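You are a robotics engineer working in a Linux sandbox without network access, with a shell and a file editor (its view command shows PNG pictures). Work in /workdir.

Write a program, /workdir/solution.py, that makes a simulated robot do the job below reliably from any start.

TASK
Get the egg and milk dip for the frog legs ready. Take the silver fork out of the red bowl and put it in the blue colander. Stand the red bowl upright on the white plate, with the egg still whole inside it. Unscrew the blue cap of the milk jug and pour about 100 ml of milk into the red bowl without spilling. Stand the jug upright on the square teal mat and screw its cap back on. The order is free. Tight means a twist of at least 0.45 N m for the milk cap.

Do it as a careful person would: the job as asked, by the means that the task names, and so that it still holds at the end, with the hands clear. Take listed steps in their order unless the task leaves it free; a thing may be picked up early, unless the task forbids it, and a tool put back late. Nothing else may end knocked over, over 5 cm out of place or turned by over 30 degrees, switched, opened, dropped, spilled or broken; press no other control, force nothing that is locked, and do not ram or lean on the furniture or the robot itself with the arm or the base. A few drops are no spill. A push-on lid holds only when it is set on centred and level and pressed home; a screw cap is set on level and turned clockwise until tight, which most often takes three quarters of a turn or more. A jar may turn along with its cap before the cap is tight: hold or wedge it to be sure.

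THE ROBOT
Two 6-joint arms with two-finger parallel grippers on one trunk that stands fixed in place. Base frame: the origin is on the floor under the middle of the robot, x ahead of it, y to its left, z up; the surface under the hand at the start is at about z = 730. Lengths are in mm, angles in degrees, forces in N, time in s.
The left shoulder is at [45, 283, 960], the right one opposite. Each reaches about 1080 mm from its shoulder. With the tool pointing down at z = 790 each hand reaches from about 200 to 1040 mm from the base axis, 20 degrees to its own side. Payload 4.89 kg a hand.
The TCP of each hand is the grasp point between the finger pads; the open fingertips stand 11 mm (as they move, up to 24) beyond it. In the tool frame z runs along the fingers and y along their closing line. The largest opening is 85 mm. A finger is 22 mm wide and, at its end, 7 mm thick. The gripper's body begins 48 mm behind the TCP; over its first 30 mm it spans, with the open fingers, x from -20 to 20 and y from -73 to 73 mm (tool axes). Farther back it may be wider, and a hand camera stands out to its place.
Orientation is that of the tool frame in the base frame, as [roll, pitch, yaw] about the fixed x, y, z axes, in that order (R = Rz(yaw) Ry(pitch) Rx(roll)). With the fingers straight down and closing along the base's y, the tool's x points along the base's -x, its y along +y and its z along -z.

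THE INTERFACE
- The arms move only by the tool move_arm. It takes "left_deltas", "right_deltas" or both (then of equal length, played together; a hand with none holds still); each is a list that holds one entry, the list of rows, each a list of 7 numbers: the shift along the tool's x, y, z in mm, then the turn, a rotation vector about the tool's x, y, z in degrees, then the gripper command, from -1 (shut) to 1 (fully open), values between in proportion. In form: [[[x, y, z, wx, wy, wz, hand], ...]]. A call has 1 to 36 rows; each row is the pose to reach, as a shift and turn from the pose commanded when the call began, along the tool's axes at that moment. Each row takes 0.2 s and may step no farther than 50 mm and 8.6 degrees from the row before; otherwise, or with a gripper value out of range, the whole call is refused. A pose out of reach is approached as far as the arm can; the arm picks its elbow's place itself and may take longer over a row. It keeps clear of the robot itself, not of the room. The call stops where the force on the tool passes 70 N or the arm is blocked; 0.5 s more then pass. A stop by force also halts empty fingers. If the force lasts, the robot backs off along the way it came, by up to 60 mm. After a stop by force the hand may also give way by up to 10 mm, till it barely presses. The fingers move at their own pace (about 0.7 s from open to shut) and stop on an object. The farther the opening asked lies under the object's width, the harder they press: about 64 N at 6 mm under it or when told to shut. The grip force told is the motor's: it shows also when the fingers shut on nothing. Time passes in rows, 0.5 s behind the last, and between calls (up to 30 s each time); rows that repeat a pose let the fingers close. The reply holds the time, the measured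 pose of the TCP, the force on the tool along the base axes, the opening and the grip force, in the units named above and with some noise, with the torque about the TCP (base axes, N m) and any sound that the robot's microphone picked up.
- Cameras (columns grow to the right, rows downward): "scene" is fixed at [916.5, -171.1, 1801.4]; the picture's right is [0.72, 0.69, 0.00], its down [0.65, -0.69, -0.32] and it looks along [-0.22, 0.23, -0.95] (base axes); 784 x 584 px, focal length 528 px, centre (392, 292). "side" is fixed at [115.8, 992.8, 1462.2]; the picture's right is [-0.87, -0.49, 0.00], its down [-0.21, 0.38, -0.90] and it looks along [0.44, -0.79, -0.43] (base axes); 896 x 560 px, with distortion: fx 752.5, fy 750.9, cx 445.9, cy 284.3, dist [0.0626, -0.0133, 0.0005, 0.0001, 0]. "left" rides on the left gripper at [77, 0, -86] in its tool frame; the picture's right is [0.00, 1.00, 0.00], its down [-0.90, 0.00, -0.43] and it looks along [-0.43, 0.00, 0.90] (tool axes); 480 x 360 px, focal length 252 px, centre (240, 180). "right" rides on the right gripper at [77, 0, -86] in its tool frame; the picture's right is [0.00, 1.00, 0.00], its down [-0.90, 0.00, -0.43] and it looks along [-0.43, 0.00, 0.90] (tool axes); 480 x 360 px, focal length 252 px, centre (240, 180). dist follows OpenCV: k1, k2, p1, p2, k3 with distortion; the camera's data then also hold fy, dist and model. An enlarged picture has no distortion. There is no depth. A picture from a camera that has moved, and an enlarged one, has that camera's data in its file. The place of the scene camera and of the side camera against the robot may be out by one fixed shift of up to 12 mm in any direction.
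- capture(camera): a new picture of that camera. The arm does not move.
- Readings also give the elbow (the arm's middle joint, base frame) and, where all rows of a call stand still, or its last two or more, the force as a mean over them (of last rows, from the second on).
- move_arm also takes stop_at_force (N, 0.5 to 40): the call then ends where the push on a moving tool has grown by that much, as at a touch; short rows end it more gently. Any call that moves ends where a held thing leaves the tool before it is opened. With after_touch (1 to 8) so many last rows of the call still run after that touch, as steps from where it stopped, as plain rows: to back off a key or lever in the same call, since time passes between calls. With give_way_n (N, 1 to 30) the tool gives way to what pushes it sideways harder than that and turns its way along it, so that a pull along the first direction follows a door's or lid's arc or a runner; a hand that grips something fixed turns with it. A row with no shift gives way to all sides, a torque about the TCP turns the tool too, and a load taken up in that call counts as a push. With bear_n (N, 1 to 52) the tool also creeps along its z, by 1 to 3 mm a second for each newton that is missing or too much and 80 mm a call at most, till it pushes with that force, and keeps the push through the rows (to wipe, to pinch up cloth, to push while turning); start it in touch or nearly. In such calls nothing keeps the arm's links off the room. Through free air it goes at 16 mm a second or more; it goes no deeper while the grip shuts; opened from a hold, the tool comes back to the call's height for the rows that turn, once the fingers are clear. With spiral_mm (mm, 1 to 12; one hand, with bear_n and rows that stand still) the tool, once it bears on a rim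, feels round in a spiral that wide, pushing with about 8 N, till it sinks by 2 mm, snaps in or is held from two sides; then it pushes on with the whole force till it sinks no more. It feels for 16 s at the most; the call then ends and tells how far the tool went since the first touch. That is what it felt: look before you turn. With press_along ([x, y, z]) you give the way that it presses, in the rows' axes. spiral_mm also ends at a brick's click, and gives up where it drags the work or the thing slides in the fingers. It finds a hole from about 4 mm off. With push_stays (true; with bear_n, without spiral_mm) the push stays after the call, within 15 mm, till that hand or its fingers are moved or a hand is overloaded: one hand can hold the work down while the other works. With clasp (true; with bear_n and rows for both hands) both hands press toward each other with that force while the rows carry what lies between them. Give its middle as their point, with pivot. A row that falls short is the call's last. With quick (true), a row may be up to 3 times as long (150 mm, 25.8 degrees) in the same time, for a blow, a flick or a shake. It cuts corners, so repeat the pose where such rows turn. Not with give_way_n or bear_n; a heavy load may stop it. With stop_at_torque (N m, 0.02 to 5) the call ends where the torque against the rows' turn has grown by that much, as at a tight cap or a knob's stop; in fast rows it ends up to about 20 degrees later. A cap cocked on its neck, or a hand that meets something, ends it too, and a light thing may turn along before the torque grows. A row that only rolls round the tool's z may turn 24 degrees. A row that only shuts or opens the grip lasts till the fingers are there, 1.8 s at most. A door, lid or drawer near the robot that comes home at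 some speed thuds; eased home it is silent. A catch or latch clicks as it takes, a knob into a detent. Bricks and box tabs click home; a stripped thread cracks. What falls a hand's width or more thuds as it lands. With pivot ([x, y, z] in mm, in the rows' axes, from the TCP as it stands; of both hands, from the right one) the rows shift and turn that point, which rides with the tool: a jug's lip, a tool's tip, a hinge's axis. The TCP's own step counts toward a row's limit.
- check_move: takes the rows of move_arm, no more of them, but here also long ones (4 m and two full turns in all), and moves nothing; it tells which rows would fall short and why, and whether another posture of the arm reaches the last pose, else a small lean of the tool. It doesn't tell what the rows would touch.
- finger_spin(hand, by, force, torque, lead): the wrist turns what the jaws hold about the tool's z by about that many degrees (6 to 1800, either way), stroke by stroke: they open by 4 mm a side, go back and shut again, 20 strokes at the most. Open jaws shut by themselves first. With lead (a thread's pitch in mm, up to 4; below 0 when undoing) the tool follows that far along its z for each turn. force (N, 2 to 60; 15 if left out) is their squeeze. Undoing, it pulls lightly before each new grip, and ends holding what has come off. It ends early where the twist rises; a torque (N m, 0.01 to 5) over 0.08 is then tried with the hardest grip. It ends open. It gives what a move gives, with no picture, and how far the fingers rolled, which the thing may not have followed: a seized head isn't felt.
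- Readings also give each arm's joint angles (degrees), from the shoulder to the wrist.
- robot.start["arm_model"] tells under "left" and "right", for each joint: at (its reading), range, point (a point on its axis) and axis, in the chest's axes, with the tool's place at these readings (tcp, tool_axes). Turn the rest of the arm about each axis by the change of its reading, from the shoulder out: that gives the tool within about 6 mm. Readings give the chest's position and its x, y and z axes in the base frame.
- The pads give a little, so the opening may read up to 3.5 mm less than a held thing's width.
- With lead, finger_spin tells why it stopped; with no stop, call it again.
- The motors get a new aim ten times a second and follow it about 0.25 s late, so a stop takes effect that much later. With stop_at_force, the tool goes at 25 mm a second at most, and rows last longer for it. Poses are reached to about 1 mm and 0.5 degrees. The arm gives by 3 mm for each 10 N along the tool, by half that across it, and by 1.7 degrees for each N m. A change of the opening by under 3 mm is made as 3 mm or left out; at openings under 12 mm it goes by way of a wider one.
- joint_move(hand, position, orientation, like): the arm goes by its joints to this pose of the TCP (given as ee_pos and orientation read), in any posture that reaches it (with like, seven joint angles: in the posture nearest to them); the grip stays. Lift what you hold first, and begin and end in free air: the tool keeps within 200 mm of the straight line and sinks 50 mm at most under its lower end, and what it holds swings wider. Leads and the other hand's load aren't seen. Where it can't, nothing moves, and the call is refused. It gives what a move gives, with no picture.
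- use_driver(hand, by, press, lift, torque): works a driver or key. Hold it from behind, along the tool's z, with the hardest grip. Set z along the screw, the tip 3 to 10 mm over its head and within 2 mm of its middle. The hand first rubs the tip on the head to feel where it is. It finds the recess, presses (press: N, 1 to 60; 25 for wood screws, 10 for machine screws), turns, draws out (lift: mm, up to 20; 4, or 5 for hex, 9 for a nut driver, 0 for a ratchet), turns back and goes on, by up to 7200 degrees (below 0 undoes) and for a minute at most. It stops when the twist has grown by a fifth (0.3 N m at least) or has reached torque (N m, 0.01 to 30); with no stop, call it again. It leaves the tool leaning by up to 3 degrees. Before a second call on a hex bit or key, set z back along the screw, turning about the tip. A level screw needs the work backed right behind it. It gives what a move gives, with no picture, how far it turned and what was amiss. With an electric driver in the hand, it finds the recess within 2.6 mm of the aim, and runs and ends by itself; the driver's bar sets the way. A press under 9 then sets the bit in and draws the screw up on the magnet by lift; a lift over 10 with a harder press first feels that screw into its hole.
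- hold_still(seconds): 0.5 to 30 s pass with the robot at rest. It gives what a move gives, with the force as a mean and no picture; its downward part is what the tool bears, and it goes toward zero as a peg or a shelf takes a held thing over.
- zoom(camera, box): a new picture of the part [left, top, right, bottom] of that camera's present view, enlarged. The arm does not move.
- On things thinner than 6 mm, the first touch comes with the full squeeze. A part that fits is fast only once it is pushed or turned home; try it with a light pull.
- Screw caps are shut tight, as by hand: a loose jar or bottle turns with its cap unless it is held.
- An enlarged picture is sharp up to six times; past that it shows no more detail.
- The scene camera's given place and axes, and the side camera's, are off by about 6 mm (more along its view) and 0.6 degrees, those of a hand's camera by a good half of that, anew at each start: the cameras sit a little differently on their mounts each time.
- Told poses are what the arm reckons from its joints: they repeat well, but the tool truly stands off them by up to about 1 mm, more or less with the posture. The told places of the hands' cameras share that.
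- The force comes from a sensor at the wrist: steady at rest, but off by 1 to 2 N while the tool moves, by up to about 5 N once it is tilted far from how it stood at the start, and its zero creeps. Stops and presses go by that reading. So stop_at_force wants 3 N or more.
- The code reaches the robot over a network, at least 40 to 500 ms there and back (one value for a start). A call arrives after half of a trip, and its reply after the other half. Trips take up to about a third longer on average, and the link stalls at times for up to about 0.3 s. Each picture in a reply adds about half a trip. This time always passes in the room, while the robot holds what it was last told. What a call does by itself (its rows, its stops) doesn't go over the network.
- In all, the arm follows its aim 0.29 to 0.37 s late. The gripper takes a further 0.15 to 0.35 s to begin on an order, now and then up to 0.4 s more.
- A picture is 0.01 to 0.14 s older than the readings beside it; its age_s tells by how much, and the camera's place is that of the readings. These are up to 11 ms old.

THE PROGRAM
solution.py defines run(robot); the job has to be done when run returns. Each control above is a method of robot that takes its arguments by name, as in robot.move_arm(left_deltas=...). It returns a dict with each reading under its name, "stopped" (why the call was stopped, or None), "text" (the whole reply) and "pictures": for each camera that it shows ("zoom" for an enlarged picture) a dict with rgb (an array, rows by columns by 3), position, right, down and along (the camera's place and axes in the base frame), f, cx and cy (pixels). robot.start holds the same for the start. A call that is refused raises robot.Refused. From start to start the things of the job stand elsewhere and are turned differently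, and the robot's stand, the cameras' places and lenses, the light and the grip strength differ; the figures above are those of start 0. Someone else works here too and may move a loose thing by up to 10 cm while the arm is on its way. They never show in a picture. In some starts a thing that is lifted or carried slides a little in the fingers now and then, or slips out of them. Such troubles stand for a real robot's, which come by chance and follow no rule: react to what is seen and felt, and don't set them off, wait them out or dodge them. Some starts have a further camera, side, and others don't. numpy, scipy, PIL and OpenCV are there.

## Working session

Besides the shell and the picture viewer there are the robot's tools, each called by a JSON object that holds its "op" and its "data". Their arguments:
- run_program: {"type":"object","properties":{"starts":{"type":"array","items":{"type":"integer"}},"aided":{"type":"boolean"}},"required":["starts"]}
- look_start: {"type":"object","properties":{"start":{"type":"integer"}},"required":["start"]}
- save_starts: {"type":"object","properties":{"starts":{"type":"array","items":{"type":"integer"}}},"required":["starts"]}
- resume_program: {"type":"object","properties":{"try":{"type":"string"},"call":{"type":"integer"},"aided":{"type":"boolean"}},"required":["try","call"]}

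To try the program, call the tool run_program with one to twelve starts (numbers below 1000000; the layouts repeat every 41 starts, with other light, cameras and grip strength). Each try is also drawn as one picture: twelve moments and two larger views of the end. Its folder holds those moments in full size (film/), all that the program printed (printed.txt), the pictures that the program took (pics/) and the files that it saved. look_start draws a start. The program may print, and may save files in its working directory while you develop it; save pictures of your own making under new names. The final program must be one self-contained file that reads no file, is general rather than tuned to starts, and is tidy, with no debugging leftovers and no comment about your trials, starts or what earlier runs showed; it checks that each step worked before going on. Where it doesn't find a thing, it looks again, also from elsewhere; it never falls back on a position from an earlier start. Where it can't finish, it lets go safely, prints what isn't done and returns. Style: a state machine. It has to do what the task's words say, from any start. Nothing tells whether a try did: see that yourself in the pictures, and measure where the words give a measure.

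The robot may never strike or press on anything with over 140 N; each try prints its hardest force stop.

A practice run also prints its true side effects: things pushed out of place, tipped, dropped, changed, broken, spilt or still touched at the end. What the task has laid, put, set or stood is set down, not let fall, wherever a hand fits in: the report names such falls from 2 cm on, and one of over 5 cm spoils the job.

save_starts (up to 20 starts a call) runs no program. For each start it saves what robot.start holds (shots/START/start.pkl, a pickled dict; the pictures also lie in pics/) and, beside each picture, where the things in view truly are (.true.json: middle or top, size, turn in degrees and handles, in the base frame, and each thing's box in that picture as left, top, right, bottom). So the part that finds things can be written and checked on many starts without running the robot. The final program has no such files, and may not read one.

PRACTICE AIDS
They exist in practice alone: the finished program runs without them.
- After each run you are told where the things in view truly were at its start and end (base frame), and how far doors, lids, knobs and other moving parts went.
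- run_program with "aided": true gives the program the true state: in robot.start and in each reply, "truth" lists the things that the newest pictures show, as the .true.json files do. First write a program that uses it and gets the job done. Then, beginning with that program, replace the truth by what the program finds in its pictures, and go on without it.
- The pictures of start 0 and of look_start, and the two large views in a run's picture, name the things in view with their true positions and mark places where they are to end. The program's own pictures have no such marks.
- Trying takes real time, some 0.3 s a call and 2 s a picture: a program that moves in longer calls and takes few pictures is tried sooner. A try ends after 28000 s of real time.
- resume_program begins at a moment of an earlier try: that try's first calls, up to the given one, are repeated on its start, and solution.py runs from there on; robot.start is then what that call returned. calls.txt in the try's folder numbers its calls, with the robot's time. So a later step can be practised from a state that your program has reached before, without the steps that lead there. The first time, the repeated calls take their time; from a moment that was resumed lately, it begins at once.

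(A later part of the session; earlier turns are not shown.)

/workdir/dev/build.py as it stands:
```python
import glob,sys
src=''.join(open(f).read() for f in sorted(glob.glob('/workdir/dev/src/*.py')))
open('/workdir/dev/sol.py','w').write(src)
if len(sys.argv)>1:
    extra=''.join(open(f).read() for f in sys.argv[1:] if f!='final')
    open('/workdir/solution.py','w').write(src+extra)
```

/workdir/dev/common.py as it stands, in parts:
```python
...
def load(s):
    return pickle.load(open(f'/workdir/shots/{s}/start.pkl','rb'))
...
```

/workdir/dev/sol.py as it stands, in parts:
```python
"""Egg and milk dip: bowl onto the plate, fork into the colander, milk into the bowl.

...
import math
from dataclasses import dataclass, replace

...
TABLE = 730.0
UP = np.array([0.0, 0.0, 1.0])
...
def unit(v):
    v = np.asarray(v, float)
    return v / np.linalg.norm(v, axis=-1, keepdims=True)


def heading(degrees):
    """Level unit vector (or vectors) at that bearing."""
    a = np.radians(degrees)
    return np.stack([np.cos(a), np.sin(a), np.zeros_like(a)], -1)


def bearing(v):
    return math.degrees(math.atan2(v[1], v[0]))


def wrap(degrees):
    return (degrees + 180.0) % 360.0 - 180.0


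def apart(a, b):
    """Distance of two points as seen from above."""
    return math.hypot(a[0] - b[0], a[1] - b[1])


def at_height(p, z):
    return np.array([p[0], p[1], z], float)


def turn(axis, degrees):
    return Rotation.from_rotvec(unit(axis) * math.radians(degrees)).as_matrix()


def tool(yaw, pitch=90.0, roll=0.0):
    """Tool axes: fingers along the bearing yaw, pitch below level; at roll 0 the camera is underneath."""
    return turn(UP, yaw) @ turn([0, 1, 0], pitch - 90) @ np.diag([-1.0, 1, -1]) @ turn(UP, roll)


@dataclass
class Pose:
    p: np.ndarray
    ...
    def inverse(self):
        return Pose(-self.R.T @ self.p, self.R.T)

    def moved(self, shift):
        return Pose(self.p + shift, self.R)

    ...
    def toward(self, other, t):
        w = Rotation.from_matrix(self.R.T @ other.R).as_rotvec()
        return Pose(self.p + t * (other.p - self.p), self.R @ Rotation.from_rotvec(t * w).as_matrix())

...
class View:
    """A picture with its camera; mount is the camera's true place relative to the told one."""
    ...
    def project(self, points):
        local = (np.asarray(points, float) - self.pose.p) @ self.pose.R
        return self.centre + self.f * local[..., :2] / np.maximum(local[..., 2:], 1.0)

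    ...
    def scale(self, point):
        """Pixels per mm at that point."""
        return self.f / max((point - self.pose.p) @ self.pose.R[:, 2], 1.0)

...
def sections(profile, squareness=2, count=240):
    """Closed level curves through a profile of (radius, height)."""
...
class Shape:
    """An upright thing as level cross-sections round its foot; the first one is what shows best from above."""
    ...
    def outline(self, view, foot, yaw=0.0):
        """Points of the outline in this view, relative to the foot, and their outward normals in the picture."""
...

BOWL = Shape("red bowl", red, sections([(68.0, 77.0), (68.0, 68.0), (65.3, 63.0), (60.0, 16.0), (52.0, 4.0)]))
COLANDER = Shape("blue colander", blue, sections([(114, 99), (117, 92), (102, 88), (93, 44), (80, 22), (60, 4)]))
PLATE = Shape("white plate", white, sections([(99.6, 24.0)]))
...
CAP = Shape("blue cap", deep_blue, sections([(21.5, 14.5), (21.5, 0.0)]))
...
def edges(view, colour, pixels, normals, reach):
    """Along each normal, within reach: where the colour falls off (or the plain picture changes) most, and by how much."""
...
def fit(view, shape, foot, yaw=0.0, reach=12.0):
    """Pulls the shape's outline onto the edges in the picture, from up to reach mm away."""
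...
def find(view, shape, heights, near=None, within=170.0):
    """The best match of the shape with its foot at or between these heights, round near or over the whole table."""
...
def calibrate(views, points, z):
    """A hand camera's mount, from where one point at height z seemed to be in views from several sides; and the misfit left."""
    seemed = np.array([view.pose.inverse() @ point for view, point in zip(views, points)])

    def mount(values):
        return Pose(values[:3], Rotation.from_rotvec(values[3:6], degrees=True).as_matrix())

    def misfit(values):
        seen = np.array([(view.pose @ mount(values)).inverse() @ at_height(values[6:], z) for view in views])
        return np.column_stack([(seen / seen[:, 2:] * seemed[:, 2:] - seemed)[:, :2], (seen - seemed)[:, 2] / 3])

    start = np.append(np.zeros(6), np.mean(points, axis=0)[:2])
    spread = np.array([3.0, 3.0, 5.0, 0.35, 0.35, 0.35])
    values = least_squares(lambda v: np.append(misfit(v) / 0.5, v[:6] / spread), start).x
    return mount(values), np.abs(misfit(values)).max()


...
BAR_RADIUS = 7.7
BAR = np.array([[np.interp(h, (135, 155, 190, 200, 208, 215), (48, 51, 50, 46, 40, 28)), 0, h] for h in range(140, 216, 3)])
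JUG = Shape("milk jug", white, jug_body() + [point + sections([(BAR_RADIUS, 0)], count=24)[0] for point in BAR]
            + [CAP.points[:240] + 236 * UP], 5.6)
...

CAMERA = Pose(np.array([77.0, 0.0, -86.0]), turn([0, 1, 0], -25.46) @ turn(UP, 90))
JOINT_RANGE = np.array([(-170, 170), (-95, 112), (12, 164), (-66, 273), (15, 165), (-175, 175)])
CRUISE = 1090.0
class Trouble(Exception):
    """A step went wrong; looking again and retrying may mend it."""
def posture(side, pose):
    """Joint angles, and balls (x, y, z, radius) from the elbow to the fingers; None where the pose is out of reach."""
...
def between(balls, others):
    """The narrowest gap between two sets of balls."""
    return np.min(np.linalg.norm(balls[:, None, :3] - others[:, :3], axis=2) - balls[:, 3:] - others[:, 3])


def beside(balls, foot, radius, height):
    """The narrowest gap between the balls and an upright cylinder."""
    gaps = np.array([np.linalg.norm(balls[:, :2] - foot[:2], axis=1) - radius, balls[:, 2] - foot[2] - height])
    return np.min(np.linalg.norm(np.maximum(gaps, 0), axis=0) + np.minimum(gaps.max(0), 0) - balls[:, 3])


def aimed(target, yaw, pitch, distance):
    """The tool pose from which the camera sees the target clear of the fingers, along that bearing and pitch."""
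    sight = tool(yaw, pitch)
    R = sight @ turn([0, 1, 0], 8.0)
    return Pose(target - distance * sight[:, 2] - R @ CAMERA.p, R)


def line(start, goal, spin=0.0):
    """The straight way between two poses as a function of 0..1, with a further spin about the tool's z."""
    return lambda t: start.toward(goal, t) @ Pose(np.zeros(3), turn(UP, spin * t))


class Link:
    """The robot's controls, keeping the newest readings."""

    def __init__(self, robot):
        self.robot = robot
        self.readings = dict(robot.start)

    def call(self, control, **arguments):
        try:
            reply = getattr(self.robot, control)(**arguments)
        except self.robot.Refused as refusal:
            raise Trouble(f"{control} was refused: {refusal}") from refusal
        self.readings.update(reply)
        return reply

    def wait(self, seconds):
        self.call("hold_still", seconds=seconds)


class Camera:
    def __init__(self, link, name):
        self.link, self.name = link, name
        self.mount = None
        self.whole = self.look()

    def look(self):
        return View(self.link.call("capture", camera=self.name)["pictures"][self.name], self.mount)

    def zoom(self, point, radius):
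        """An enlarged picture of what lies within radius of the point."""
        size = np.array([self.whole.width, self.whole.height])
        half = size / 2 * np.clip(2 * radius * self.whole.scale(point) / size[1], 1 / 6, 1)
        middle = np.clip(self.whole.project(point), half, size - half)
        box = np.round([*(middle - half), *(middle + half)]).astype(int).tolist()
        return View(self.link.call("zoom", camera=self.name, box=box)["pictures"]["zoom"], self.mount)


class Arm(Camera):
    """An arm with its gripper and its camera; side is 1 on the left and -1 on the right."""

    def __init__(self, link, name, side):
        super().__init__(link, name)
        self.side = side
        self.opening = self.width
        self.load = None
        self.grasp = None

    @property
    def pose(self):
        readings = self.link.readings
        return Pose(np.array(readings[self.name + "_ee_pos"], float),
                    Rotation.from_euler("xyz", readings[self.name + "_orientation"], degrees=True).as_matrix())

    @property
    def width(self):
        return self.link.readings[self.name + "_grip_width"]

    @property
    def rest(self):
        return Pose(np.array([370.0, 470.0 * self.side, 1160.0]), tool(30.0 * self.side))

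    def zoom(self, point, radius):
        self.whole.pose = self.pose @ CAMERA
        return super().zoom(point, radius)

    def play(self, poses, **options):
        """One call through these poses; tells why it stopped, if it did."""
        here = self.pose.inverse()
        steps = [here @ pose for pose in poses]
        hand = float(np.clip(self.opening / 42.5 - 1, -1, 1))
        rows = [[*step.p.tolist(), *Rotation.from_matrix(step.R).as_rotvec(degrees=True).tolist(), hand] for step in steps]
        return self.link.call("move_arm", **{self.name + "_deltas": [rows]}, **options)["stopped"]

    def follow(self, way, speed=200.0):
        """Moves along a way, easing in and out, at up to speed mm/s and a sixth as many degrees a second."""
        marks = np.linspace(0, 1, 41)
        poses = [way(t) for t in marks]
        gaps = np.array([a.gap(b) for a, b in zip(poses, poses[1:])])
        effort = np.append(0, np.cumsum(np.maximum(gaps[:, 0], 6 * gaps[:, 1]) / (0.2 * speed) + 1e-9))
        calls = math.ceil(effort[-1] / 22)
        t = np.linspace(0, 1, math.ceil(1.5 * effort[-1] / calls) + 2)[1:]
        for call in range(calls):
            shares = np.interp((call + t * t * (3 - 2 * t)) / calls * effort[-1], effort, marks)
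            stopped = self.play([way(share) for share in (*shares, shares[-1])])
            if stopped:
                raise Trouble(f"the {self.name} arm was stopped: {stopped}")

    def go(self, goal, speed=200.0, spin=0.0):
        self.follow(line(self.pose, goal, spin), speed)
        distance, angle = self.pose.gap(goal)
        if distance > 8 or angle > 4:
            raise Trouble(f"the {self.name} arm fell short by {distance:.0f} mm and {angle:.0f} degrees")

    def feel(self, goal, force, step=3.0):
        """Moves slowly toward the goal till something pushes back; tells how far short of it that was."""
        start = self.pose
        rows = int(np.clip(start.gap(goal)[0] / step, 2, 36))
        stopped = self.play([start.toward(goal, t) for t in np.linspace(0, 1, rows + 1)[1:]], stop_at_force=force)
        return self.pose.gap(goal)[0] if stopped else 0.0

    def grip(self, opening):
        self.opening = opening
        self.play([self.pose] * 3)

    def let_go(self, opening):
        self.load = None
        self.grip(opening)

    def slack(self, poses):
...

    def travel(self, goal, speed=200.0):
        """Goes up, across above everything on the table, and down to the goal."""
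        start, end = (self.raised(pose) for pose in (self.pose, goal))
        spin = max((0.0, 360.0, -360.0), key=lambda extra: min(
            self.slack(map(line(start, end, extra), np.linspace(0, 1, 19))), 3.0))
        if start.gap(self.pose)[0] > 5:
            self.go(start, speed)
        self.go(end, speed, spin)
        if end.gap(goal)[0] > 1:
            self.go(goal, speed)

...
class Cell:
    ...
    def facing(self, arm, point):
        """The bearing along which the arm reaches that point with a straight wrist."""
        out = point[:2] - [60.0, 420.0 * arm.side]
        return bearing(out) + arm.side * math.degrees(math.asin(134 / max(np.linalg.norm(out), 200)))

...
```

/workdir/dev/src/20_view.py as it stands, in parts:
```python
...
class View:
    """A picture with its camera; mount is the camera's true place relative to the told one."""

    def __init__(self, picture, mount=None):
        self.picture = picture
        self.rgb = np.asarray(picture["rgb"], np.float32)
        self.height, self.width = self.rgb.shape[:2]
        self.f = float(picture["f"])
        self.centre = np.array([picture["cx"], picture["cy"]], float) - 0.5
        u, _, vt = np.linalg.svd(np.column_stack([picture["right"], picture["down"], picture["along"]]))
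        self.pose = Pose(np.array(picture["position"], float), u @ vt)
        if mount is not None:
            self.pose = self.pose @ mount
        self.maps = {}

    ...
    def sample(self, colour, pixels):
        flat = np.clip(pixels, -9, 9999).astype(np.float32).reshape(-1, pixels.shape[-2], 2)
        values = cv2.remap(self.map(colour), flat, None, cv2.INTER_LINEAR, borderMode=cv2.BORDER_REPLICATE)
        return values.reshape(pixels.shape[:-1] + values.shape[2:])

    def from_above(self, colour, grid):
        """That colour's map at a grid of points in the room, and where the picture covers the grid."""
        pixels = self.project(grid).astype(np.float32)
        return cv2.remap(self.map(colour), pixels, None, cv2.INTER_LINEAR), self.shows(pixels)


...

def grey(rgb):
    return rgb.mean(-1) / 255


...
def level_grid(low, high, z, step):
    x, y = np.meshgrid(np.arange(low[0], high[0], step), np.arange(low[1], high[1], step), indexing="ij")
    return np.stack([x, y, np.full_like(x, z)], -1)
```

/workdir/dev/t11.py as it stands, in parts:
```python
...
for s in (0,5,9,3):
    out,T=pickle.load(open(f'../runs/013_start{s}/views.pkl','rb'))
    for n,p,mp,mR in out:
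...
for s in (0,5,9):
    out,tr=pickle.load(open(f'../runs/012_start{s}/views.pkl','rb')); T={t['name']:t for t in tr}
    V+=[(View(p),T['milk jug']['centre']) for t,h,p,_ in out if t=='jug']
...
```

View /workdir/v/a.png

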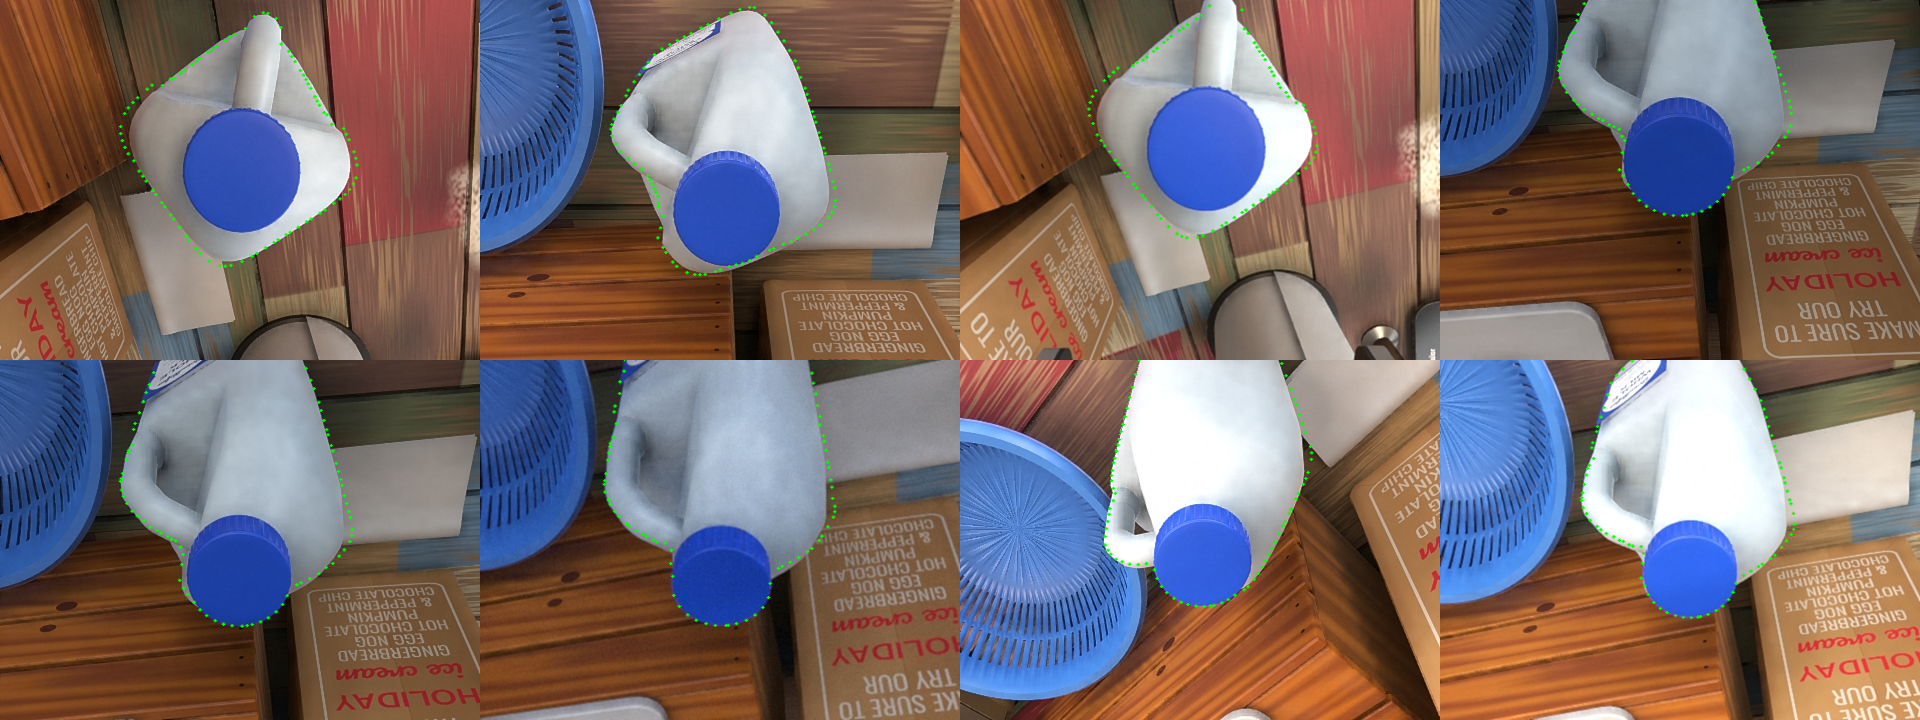

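```bash
cd /workdir/dev; cat > t12.py <<'E'
from sol import *
import pickle,time
from scipy.optimize import minimize
V={'bowl':[],'col':[],'jug':[]}
for s in (0,5,9,3):
    out,T=pickle.load(open(f'../runs/013_start{s}/views.pkl','rb')); M={}
    for n,p,mp,mR in out:
        v=View(p,Pose(mp,mR)); M['right' if n in('red bowl',) else 'left' if n=='jug' else 'x']=Pose(mp,mR)
        if n=='red bowl': V['bowl'].append((v,at_height(T['red bowl']['centre'],823)))
        if n=='blue colander': V['col'].append((v,at_height(T['colander']['centre'],730)))
        if n=='jug': V['jug'].append((v,fit(v,CAP,at_height(T['milk jug']['centre'],966)).foot-236*UP))
    if s!=3:
        out,tr=pickle.load(open(f'../runs/012_start{s}/views.pkl','rb'))
        for t,h,p,(pp,R) in out:
            v=View(p); v.pose=Pose(pp+v.pose.R@CAMERA.R.T@CAMERA.p,v.pose.R)@M[h]
            if t=='bowl': V['bowl'].append((v,at_height(T['red bowl']['centre'],823)))
            if t=='col': V['col'].append((v,at_height(T['colander']['centre'],730)))
            if t=='jug': V['jug'].append((v,fit(v,CAP,at_height(T['milk jug']['centre'],966)).foot-236*UP))
def res(sh,views,yaw,reach):
    r=[]
    for v,f in views:
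        pts,n=sh.outline(v,f,yaw); k=v.scale(f+sh.top*UP); o,st=edges(v,plain,v.project(f+pts),n,reach*k); r.append((o/k,np.minimum(st/0.3,1)))
    return r
def cost(sh,views,yaw=0,reach=4): return -np.mean([np.mean(w/(1+(o/1.0)**2)) for o,w in res(sh,views,yaw,reach)])
def tune(make,x0,views,yaw=0):
    x=np.array(x0,float); best=cost(make(x),views,yaw); print('from',best)
    for step in (2,1,1,.5,.5):
        for i in range(len(x)):
            for d in (step,-step):
                while True:
                    y=x.copy(); y[i]+=d; c=cost(make(y),views,yaw)
                    if c<best-2e-4: x,best=y,c
                    else: break
    print(best,x.tolist()); return make(x)
for key,col,x0 in (('bowl',red,[68,77,68,68,65.3,63,60,16,52,4]),('col',blue,[114,99,117,92,102,88,93,44,80,22,60,4])):
    sh=tune(lambda x:Shape('',col,sections(x.reshape(-1,2).tolist())),x0,V[key])
    for v,f in V[key]: a=fit(v,sh,f); print('  ',(a.foot-f).round(1),round(a.score,2),round(np.degrees(np.arctan2((v.pose.p-f)[2]-sh.top,apart(v.pose.p,f)))))
def mk(x):
    cs=sections([(x[0],10),(x[0],120),(x[1],140),(x[2],x[3]),(x[4],x[5]),(x[6],212),(19,227)],x[7]/2,120); cs=[c@turn(UP,45).T for c in cs]
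    for c in cs: c[:,0]=np.minimum(c[:,0],np.interp(c[0,2],(x[8],x[9]),(62,x[10])))
    return Shape('',white,cs+[p+sections([(BAR_RADIUS,0)],count=24)[0] for p in BAR]+[CAP.points[:240]+236*UP],5)
tune(mk,[48,48,47,175,41,197,30,11,120,150,21],V['jug'],-111)
E
time python3 t12.py
```

```text
from -0.5403582060950501
-0.6634215740510135 [68.5, 76.0, 68.0, 66.0, 66.3, 63.0, 62.0, 12.5, 52.0, 6.0]
   [0.6 0.2 0.2] 0.92 79
   [ 0.9 -1.   0. ] 0.96 62
   [ 1.4 -1.  -0.2] 0.88 29
   [-0.3 -0.6  0.3] 0.95 72
   [-0.6 -0.5 -0.4] 0.95 62
   [-0.5  0.  -0.5] 0.92 29
   [ 0.8 -0.8  0.2] 0.96 71
   [ 0.5 -0.9 -0.1] 0.93 61
   [ 1.2 -0.7  0. ] 0.92 29
   [-0.4  0.8 -0.6] 0.97 59
from -0.19354698662336695
-0.5749511218250171 [117.5, 100.0, 119.0, 92.0, 107.5, 87.0, 95.0, 41.0, 79.0, 23.0, 61.0, 5.0]
   [ 1.9  1.1 -2.7] 0.77 60
   [-0.1 -0.1  0.3] 0.86 57
   [-6.2  5.2  3.3] 0.81 19
   [-0.2  0.3 -2.3] 0.72 71
   [ 0.4  0.1 -0.7] 1.0 56
   [-11.3   1.7   3.4] 0.8 19
   [ 2.2 -0.  -2.5] 0.79 60
   [0.3 0.2 0.1] 0.88 56
   [-3.9  1.   2.3] 0.83 19
   [ 0.3  1.4 -2.9] 0.99 57
from -0.3948454529464985
-0.5618651557716843 [48.5, 48.5, 47.0, 175.0, 43.0, 199.0, 28.5, 8.0, 134.5, 152.0, 21.0]
real	0m7.484s
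user	0m7.439s
sys	0m0.162s
```

```bash
cd /workdir/dev; python3 - <<'E'
s=open('src/20_view.py').read()
s=s.replace('''    """A picture with its camera; mount is the camera's true place relative to the told one."""

    def __init__(self, picture, mount=None):
        self.picture = picture
''','''    """A picture with its camera."""

    def __init__(self, picture):
''')
s=s.replace('''        if mount is not None:
            self.pose = self.pose @ mount
''','')
s=s.replace('''def grey(rgb):
    return rgb.mean(-1) / 255
''','''def dark(rgb):
    grey = cv2.morphologyEx(rgb.mean(-1), cv2.MORPH_OPEN, np.ones((5, 5)))
    return np.clip(1.4 - 1.5 * grey / max(np.percentile(grey, 95), 1), 0, 1)


def milky(rgb):
    return np.clip(rgb[..., 1] / (rgb[..., 0] + 10), 0, 1)
''')
open('src/20_view.py','w').write(s)
s=open('src/30_shapes.py').read()
a=s.index('BOWL = Shape'); b=s.index('@dataclass\nclass Sighting')
s=s[:a]+'''def jug_curves():
    """The jug with its handle along x: a rounded square with one corner cut away behind the handle's bar."""
    profile = [(19, 248), (19, 227), (28.5, 212), (43, 199), (47, 175), (48.5, 140), (48.5, 120), (48.5, 8)]
    curves = [curve @ turn(UP, 45).T for curve in sections(profile, 4, 120)]
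    for curve in curves:
        curve[:, 0] = np.minimum(curve[:, 0], np.interp(curve[0, 2], (134, 152), (62, 21)))
    return curves + [point + sections([(BAR_RADIUS, 0)], count=24)[0] for point in BAR]


BAR_RADIUS = 7.7
BAR = np.array([[np.interp(h, (135, 155, 190, 200, 208, 215), (48, 51, 50, 46, 40, 28)), 0, h] for h in range(140, 216, 3)])
BOWL = Shape("red bowl", red, sections([(68.5, 76), (68, 66), (66.3, 63), (62, 12.5), (52, 6)]))
COLANDER = Shape("blue colander", blue, sections([(117, 100), (118.5, 92), (107, 87), (95, 41), (79, 23), (61, 5)]))
PLATE = Shape("white plate", white, sections([(99.6, 24)]))
MAT = Shape("teal mat", teal, sections([(62.5, 3)], 24), 24)
FORK = Shape("silver fork", plain, [np.array([[12.0, 8, 0], [-70, 5, 0], [-155, 11, 0], [-155, -11, 0], [-70, -5, 0], [12, -8, 0]])])
JUG = Shape("milk jug", white, jug_curves(), 4)
CAP = Shape("jug's cap", deep_blue, sections([(21.5, 250.5), (21.5, 236)]))
MOUTH = Shape("jug's mouth", dark, sections([(16.5, 248)]))


'''+s[b:]
open('src/30_shapes.py','w').write(s)
E
cat > src/40_parts.py <<'E'


# ---------------------------------------------------------------- the jug's handle, the fork, the egg and the milk

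FORK_TILT = 34.0


def handle_bearing(view, foot):
    """Which way the jug's handle points, by the jug's outline and the two edges of the handle's bar; None if unclear."""
    scale = view.scale(foot + 180 * UP)

    def edged(points, normals, full):
        offset, strength = edges(view, plain, view.project(foot + points), normals, 3 * scale)
        return np.minimum(strength / full, 1) / (1 + (offset / scale / 2) ** 2)

    def score(yaw):
        bar = BAR @ turn(UP, yaw).T
        across = BAR_RADIUS * unit(np.cross(np.gradient(bar, axis=0), foot + bar - view.pose.p))
        normals = unit(view.project(foot + bar + across) - view.project(foot + bar))
        sides = np.minimum(edged(bar + across, normals, 0.08), edged(bar - across, normals, 0.08))
        return edged(*JUG.outline(view, foot, yaw), 0.25).mean() + 0.5 * sides.mean()

    yaws = np.arange(-180.0, 180.0, 2.0)
    scores = np.array([score(yaw) for yaw in yaws])
    best = yaws[np.argmax(scores)]
    return best if scores.max() > 0.08 + scores[np.abs(wrap(yaws - best)) > 25].max() else None


def fork_along(view, colour, points, bearings, tilt):
    """Of the lines that run down from these points, the one on which the fork's handle hides that colour; or None."""
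    outward = heading(bearings) * math.cos(math.radians(tilt)) + UP * math.sin(math.radians(tilt))
    middle = points[:, None] - outward[:, None] * np.linspace(5, 50, 16)[:, None]
    seen = np.array([view.sample(colour, view.project(middle + offset * heading(bearings + 90)[:, None]))
                     for offset in (-10, 10, -3.5, 0, 3.5)])
    scores = np.mean(seen[:2].min(0) - seen[2:].max(0), axis=1)
    if scores.max() < 0.3:
        return None
    best = scores > 0.9 * scores.max()
    best &= np.linalg.norm(points - points[np.argmax(scores)], axis=1) < 10
    return slanted(points[best].mean(0), bearing(outward[best].mean(0)), tilt)


def fork_in_bowl(view, bowl):
    """The fork's pose where it leans on the bowl's rim, with x toward the end of its handle; or None."""
    rim, skew = (grid.ravel() for grid in np.meshgrid(np.arange(0.0, 360.0, 1.5), np.arange(-40.0, 41.0, 4.0)))
    return fork_along(view, red, bowl + 67 * heading(rim) + 79 * UP, rim + skew, FORK_TILT)


def fork_in_colander(view, colander):
    out, rim, skew = (grid.ravel() for grid in np.meshgrid((45.0, 70.0), np.arange(0.0, 360.0, 3.0), np.arange(-45.0, 46.0, 5.0)))
    return fork_along(view, blue, colander + out[:, None] * heading(rim) + 35 * UP, rim + skew, 0.0)


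def egg_in_bowl(view, bowl):
    """Where the egg lies in the bowl, seen from above before there is milk; or None."""
    grid = level_grid(bowl - 62, bowl + 62, bowl[2] + 27, 2.0)
    pale = (view.from_above(milky, grid)[0] > 0.55) & (np.linalg.norm(grid[..., :2] - bowl[:2], axis=-1) < 60)
    depth = 2.0 * cv2.distanceTransform(pale.astype(np.uint8), cv2.DIST_L2, 3)
    return grid[np.unravel_index(np.argmax(depth), depth.shape)] if depth.max() > 14 else None


def milk_level(view, bowl):
    """How high over the bowl's foot the milk stands on the far wall; 0 where there is no pool."""
    far = heading(bearing(bowl - view.pose.p) + np.arange(-56.0, 57.0, 2.0))[:, None]
    heights = np.arange(45.0, -4.0, -0.2)
    wall = np.interp(heights, (5, 76), (53.5, 64.5))[:, None] * far + heights[:, None] * UP
    pale = view.sample(milky, view.project(bowl + wall))
    rise = pale[:, 10:] - pale[:, :-10]
    pooled = np.minimum.accumulate(cv2.blur(pale, (15, 1))[:, ::-1], axis=1)[:, ::-1][:, 10:] > 0.4
    at = np.argmax(rise * pooled, axis=1)
    levels = np.where((rise * pooled).max(1) > 0.2, heights[at + 5], 0.0)
    return float(np.percentile(levels, 40))
E
python3 - <<'E'
s=open('/workdir/dev/src/10_head.py').read()
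s+='''

def slanted(point, yaw, tilt=0.0):
    """A pose whose x points along that bearing and rises by tilt."""
    return Pose(point, turn(UP, yaw) @ turn([0, 1, 0], -tilt))
'''
s=s.replace("from dataclasses import dataclass, replace","from collections import Counter\nfrom contextlib import suppress\nfrom dataclasses import dataclass\nfrom enum import Enum, auto")
open('/workdir/dev/src/10_head.py','w').write(s)
s=open('/workdir/dev/src/50_arm.py').read()
a=s.index('class Camera:'); b=s.index('    @property\n    def pose(self):')
s=s[:a]+'''class Camera:
    """A camera; mount is its true place relative to the told one."""

    def __init__(self, link, name):
        self.link, self.name = link, name
        self.mount = SAME
        self.whole = self.look()

    def placed(self, told):
        return told @ self.mount

    def view(self, picture):
        view = View(picture)
        view.pose = self.placed(view.pose)
        return view

    def look(self):
        return self.view(self.link.call("capture", camera=self.name)["pictures"][self.name])

    def zoom(self, point, radius):
        """An enlarged picture of what lies within radius of the point."""
        size = np.array([self.whole.width, self.whole.height])
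        half = size / 2 * np.clip(2 * radius * self.whole.scale(point) / size[1], 1 / 6, 1)
        middle = np.clip(self.whole.project(point), half, size - half)
        box = np.round([*(middle - half), *(middle + half)]).astype(int).tolist()
        return self.view(self.link.call("zoom", camera=self.name, box=box)["pictures"]["zoom"])


class Arm(Camera):
    """An arm with its gripper and its camera; side is 1 on the left and -1 on the right."""

    def __init__(self, link, name, side):
        super().__init__(link, name)
        self.side = side
        self.opening = self.width
        self.load = None
        self.grasp = SAME
        self.load_width = 0.0

'''+s[b:]
s=s.replace('''        return Pose(np.array([370.0, 470.0 * self.side, 1160.0]), tool(30.0 * self.side))

    def zoom(self, point, radius):
        self.whole.pose = self.pose @ CAMERA
''','''        return Pose(np.array([360.0, 520.0 * self.side, 1170.0]), tool(30.0 * self.side))

    def placed(self, told):
        return Pose(self.pose.p, told.R @ CAMERA.R.T) @ CAMERA @ self.mount

    def zoom(self, point, radius):
        self.whole.pose = self.pose @ CAMERA @ self.mount
''')
s=s.replace('''    def let_go(self, opening):
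        self.load = None
        self.grip(opening)
''','''    def take(self, shape, place, width):
        """Shuts on the thing at that place, which is to be that wide between the fingers."""
        self.grip(0.0)
        if abs(self.width - width) > 2 + 0.1 * width:
            raise Trouble(f"the fingers shut to {self.width:.0f} mm and missed the {shape.name}")
        self.load, self.grasp, self.load_width = shape, self.pose.inverse() @ place, self.width

    def holds(self):
        return self.load is not None and self.width > 0.7 * self.load_width - 1

    def putting(self, place):
        """The tool pose that brings the load to that place."""
        return place @ self.grasp.inverse()

    def let_go(self, opening):
        self.load = None
        self.grip(opening)

    def balls(self, pose):
        """The arm with its load as balls, in that pose."""
        found = posture(self.side, pose)
        balls = found[1] if found else np.append(pose.p, 100.0)[None]
        if self.load is None:
            return balls
        points = (pose @ self.grasp) @ self.load.points[::len(self.load.points) // 150 + 1]
        return np.vstack([balls, np.column_stack([points, np.zeros(len(points))])])
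''')
s=s.replace('''        return self.link.call("move_arm", **{self.name + "_deltas": [rows]}, **options)["stopped"]
''','''        stopped = self.link.call("move_arm", **{self.name + "_deltas": [rows]}, **options)["stopped"]
        if self.load is not None and not self.holds():
            raise Trouble(f"the {self.load.name} slipped out of the fingers")
        return stopped
''')
a=s.index('    def travel(')
s=s[:a]+'''    def travel(self, goal, speed=200.0, height=CRUISE):
        """Goes up to that height, across, and down to the goal."""
        if self.pose.gap(goal) < (2.0, 0.0) and self.pose.gap(goal)[1] < 1:
            return
        start, end = self.raised(self.pose, height), self.raised(goal, height)
        spins = (0.0,) if self.load in (BOWL, JUG) else (0.0, 360.0, -360.0)
        spin = max(spins, key=lambda extra: min(self.slack(steps(line(start, end, extra))), 3.0))
        if start.gap(self.pose)[0] > 5:
            self.go(start, speed)
        self.go(end, speed, spin)
        if end.gap(goal)[0] > 1:
            self.go(goal, speed)

    def raised(self, pose, height):
        """The pose at that height at least, drawn in toward the shoulder as far as the reach demands."""
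        high = pose.moved(max(height - pose.p[2], 0) * UP)
        inward = unit([60.0 - pose.p[0], 420.0 * self.side - pose.p[1], 0.0])
        return next((high.moved(d * inward) for d in range(0, 100, 10) if self.slack([high.moved(d * inward)]) > 0), high)
'''
s=s.replace("if self.pose.gap(goal) < (2.0, 0.0) and self.pose.gap(goal)[1] < 1:","if max(self.pose.gap(goal)) < 1.5:")
s=s.replace('''class Link:''','''def steps(way, count=13):
    return [way(t) for t in np.linspace(0, 1, count)]


class Link:''')
s=s.replace('''        marks = np.linspace(0, 1, 41)
        poses = [way(t) for t in marks]
''','''        marks, poses = np.linspace(0, 1, 41), steps(way, 41)
''')
s=s.replace('''        start = self.pose
        rows = int(np.clip(start.gap(goal)[0] / step, 2, 36))
        stopped = self.play([start.toward(goal, t) for t in np.linspace(0, 1, rows + 1)[1:]], stop_at_force=force)
''','''        rows = int(np.clip(self.pose.gap(goal)[0] / step, 2, 36))
        stopped = self.play(steps(line(self.pose, goal), rows + 1)[1:], stop_at_force=force)
''')
s=s.replace('''        steps = [here @ pose for pose in poses]
''','''        moves = [here @ pose for pose in poses]
''').replace("rows = [[*step.p.tolist(), *Rotation.from_matrix(step.R).as_rotvec(degrees=True).tolist(), hand] for step in steps]","rows = [[*move.p.tolist(), *Rotation.from_matrix(move.R).as_rotvec(degrees=True).tolist(), hand] for move in moves]")
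s=s.replace("CAMERA = Pose(","SAME = Pose(np.zeros(3), np.eye(3))\nCAMERA = Pose(")
open('/workdir/dev/src/50_arm.py','w').write(s)
E
cat > src/60_cell.py <<'E'


# ---------------------------------------------------------------- the table and what stands on it

MAT_TOP = TABLE + 4
PLATE_WELL = TABLE + 6
HEIGHTS = {BOWL: (TABLE, TABLE + 50, TABLE + 100, TABLE + 150), COLANDER: (TABLE,), PLATE: (TABLE,), MAT: (TABLE,),
           CAP: (TABLE, MAT_TOP + 4), MOUTH: (TABLE, MAT_TOP)}
SURE = {BOWL: 0.5, COLANDER: 0.5, PLATE: 0.45, MAT: 0.3, CAP: 0.5, MOUTH: 0.55}
ROBOT_PARTS = ((np.zeros(3), 100.0, 2000.0), (np.array([-3000.0, 0.0, 0.0]), 3180.0, 830.0))


def swings(step, most):
    """0, then ever wider angles to either side."""
    return sorted(np.arange(-most, most + 1.0, step), key=abs)


class Cell:
    """Keeps track of where things stand, and picks poses and viewpoints that leave the arms room."""

    def __init__(self, robot):
        self.link = Link(robot)
        self.left, self.right = Arm(self.link, "left", 1), Arm(self.link, "right", -1)
        self.scene = Camera(self.link, "scene")
        self.at = {}

    def room(self, arm, poses, near=(), meanwhile=()):
        """The arm's narrowest gap in these poses, but for the things it is to come near; a joint's degree counts as 3 mm."""
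        slack = arm.slack(poses)
        if slack < 0:
            return slack
        other = self.left if arm is self.right else self.right
        balls = np.vstack([arm.balls(pose) for pose in poses])
        things = [(at_height(foot, 0), max(shape.radius, 60), foot[2] + shape.top)
                  for shape, foot in self.at.items() if shape not in near]
        return min(3 * slack, *(beside(balls, *cylinder) for cylinder in (*ROBOT_PARTS, *things)),
                   *(between(balls, other.balls(pose)) for pose in (other.pose, *meanwhile)))

    @staticmethod
    def roomiest(options, room, enough=35.0):
        """The first of the options that leaves enough room, or else the one that leaves most."""
        best, most = None, 5.0
        for option in options:
            gap = room(option)
            if gap >= enough:
                return option
            if gap > most:
                best, most = option, gap
        if best is None:
            raise Trouble("no pose leaves the arm room")
        return best

    def vantage(self, arm, point, distance, pitch=80.0, aside=0.0):
        yaw = arm.facing(point) + aside
        options = (aimed(point, yaw + swing, pitch - drop, distance) for drop in (0, 10, 20, 30) for swing in swings(25, 75))
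        return self.roomiest(options, lambda pose: self.room(arm, [pose]))

    def glance(self, camera, shape, within=25.0):
        """The thing's place as the camera sees it now near its last one, which is then updated; or None."""
        foot = self.at[shape]
        seen = find(camera.zoom(foot + shape.top * UP, 1.15 * shape.radius + within), shape, HEIGHTS[shape], foot, within)
        if seen.score < SURE[shape]:
            return None
        self.at[shape] = seen.foot
        return seen.foot

    def was_moved(self, shape):
        """Whether the scene camera shows the thing away from its last place, which is then updated."""
        foot = self.at[shape]
        now = self.glance(self.scene, shape, 130.0)
        if now is None or apart(now, foot) < 15:
            self.at[shape] = foot
        return self.at[shape] is not foot

    def sweep(self, arm):
        """Pictures of the whole table: from the scene camera, then from the hand in several places."""
        arm.travel(arm.rest)
        yield self.scene.look()
        for x, y in ((450, 250), (450, -150), (750, -150), (750, 250)):
            arm.travel(self.vantage(arm, np.array([x, y * arm.side, TABLE + 100]), 450.0, 65.0))
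            yield arm.look()

    def search(self, arm, shape):
        for view in self.sweep(arm):
            seen = find(view, shape, HEIGHTS[shape])
            if seen.score > SURE[shape]:
                self.at[shape] = seen.foot
                return
        raise Trouble(f"the {shape.name} is nowhere to be seen")

    def locate(self, arm, shape, pitch=80.0):
        """Where the thing stands now, seen from near by with that hand's camera, which stays there."""
        for aside in (0.0, 0.0, 50.0, -50.0):
            if shape not in self.at:
                self.search(arm, shape)
            guess = self.at[shape]
            arm.travel(self.vantage(arm, guess + shape.top * UP, 180.0 + 1.4 * shape.radius, pitch, aside))
            foot = self.glance(arm, shape, 35.0)
            if foot is not None and apart(foot, guess) < 35:
                return foot
            seen = find(arm.look(), shape, HEIGHTS[shape], guess)
            if seen.score > SURE[shape]:
                self.at[shape] = seen.foot
            elif aside:
                self.search(arm, shape)
        raise Trouble(f"the {shape.name} can't be made out")

    def align(self, arm, shape):
        """Finds how the hand's camera really sits on its mount by looking at one thing from four sides."""
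        top = self.locate(arm, shape) + shape.top * UP
        views, points = [], []
        for aside, distance in ((-100.0, 300.0), (-35.0, 420.0), (35.0, 300.0), (100.0, 420.0)):
            arm.travel(self.vantage(arm, top, distance, 75.0, aside))
            view = arm.zoom(top, 1.5 * shape.radius)
            seen = find(view, shape, HEIGHTS[shape], top, 25.0)
            if seen.score > 0.6:
                views.append(view)
                points.append(fit(view, shape, seen.foot, seen.yaw).foot + shape.top * UP)
        mount, point, misfit = calibrate(views, points, top[2]) if len(views) > 2 else (SAME, top, math.inf)
        if misfit > 2.5:
            raise Trouble(f"the views of the {shape.name} don't agree")
        arm.mount = arm.mount @ mount
        self.at[shape] = point - shape.top * UP
E
python3 - <<'E'
s=open('/workdir/dev/src/30_shapes.py').read()
s=s.replace('''from where one point at height z seemed to be in views from several sides; and the misfit left."""''','''from where one point at height z seemed to be from several sides; the point; the misfit."""''')
s=s.replace("return mount(values), np.abs(misfit(values)).max()","return mount(values), at_height(values[6:], z), np.abs(misfit(values)).max()")
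open('/workdir/dev/src/30_shapes.py','w').write(s)
s=open('/workdir/dev/src/50_arm.py').read()
s=s.replace('''    def placed(self, told):
        return Pose(self''','''    def facing(self, point):
        """The bearing along which the arm reaches that point with a straight wrist."""
        out = point[:2] - [60.0, 420.0 * self.side]
        return bearing(out) + self.side * math.degrees(math.asin(134 / max(np.linalg.norm(out), 200)))

    def placed(self, told):
        return Pose(self''')
open('/workdir/dev/src/50_arm.py','w').write(s)
E
python3 build.py; cat > t13.py <<'E'
from sol import *
import pickle,json,glob
def loadpic(f):
    j=json.load(open(f[:-4]+'.json')); j['rgb']=cv2.imread(f)[:,:,::-1]; return j
if __name__=='__main__':
  print(open('../runs/009_start0/pics/197_zoom.json').read())
  fs=sorted(glob.glob('../runs/009_start0/pics/*_zoom.png'))
  v=View(loadpic(fs[0])); s=find(v,BOWL,(736,),np.array([459,-265,736.]),30); print(s, fit(v,BOWL,s.foot)); b=fit(v,BOWL,s.foot).foot
  for f in fs: print(f[-12:],round(milk_level(View(loadpic(f)),b),1))
  for s in (0,5,9,3):
    out,T=pickle.load(open(f'../runs/013_start{s}/views.pkl','rb'))
    for n,p,mp,mR in out:
        v=View(p); v.pose=v.pose@Pose(mp,mR)
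        if n=='red bowl':
            f=fit(v,BOWL,at_height(T['red bowl']['centre'],823)).foot; k=fork_in_bowl(v,f); print(s,(k.p-f).round(1),round(bearing(k.R[:,0]),1),(k@[31-83.5,0,0]).round(),T['fork']['centre'],(egg_in_bowl(v,f)-f).round())
        if n=='blue colander': print('col',fork_in_colander(v,at_height(T['colander']['centre'],730)))
E
python3 t13.py
```

```text
{"position": [637.6, -83.9, 1067.6], "right": [0.7038, -0.7103, -0.0032], "down": [-0.3768, -0.3772, 0.846], "along": [-0.6021, -0.5943, -0.5331], "f": 711.6, "cx": 234.4, "cy": 356.5, "age_s": 0.041}
Sighting(foot=array([ 464.1767008, -261.2326935,  736.       ]), yaw=np.float64(0.0), score=np.float64(0.6351367235183716)) Sighting(foot=array([ 463.53840316, -261.96867631,  735.02821882]), yaw=np.float64(0.0), score=0.6356906294822693)
126_zoom.png 0.0
133_zoom.png 0.0
139_zoom.png 0.0
146_zoom.png 0.0
152_zoom.png 0.0
159_zoom.png 0.0
165_zoom.png 13.0
172_zoom.png 21.4
178_zoom.png 25.6
183_zoom.png 27.2
189_zoom.png 28.2
194_zoom.png 28.4
197_zoom.png 28.4
0 [-8.7 66.4 79. ] 85.5 [ 845. -197.  873.] [844.0, -195.0, 877.0] [26.  2. 27.]
col None
5 [-7.9 66.5 79. ] 85.7 [ 846. -248.  873.] [844.0, -245.0, 877.0] [28.  4. 27.]
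col None
9 [-8.7 66.4 79. ] 86.8 [ 897. -248.  873.] [894.0, -245.0, 877.0] [28.  6. 27.]
col None
3 [-8.4 66.4 79. ] 86.0 [ 945. -346.  872.] [945.0, -345.0, 877.0] [28.  2. 27.]
col None
```

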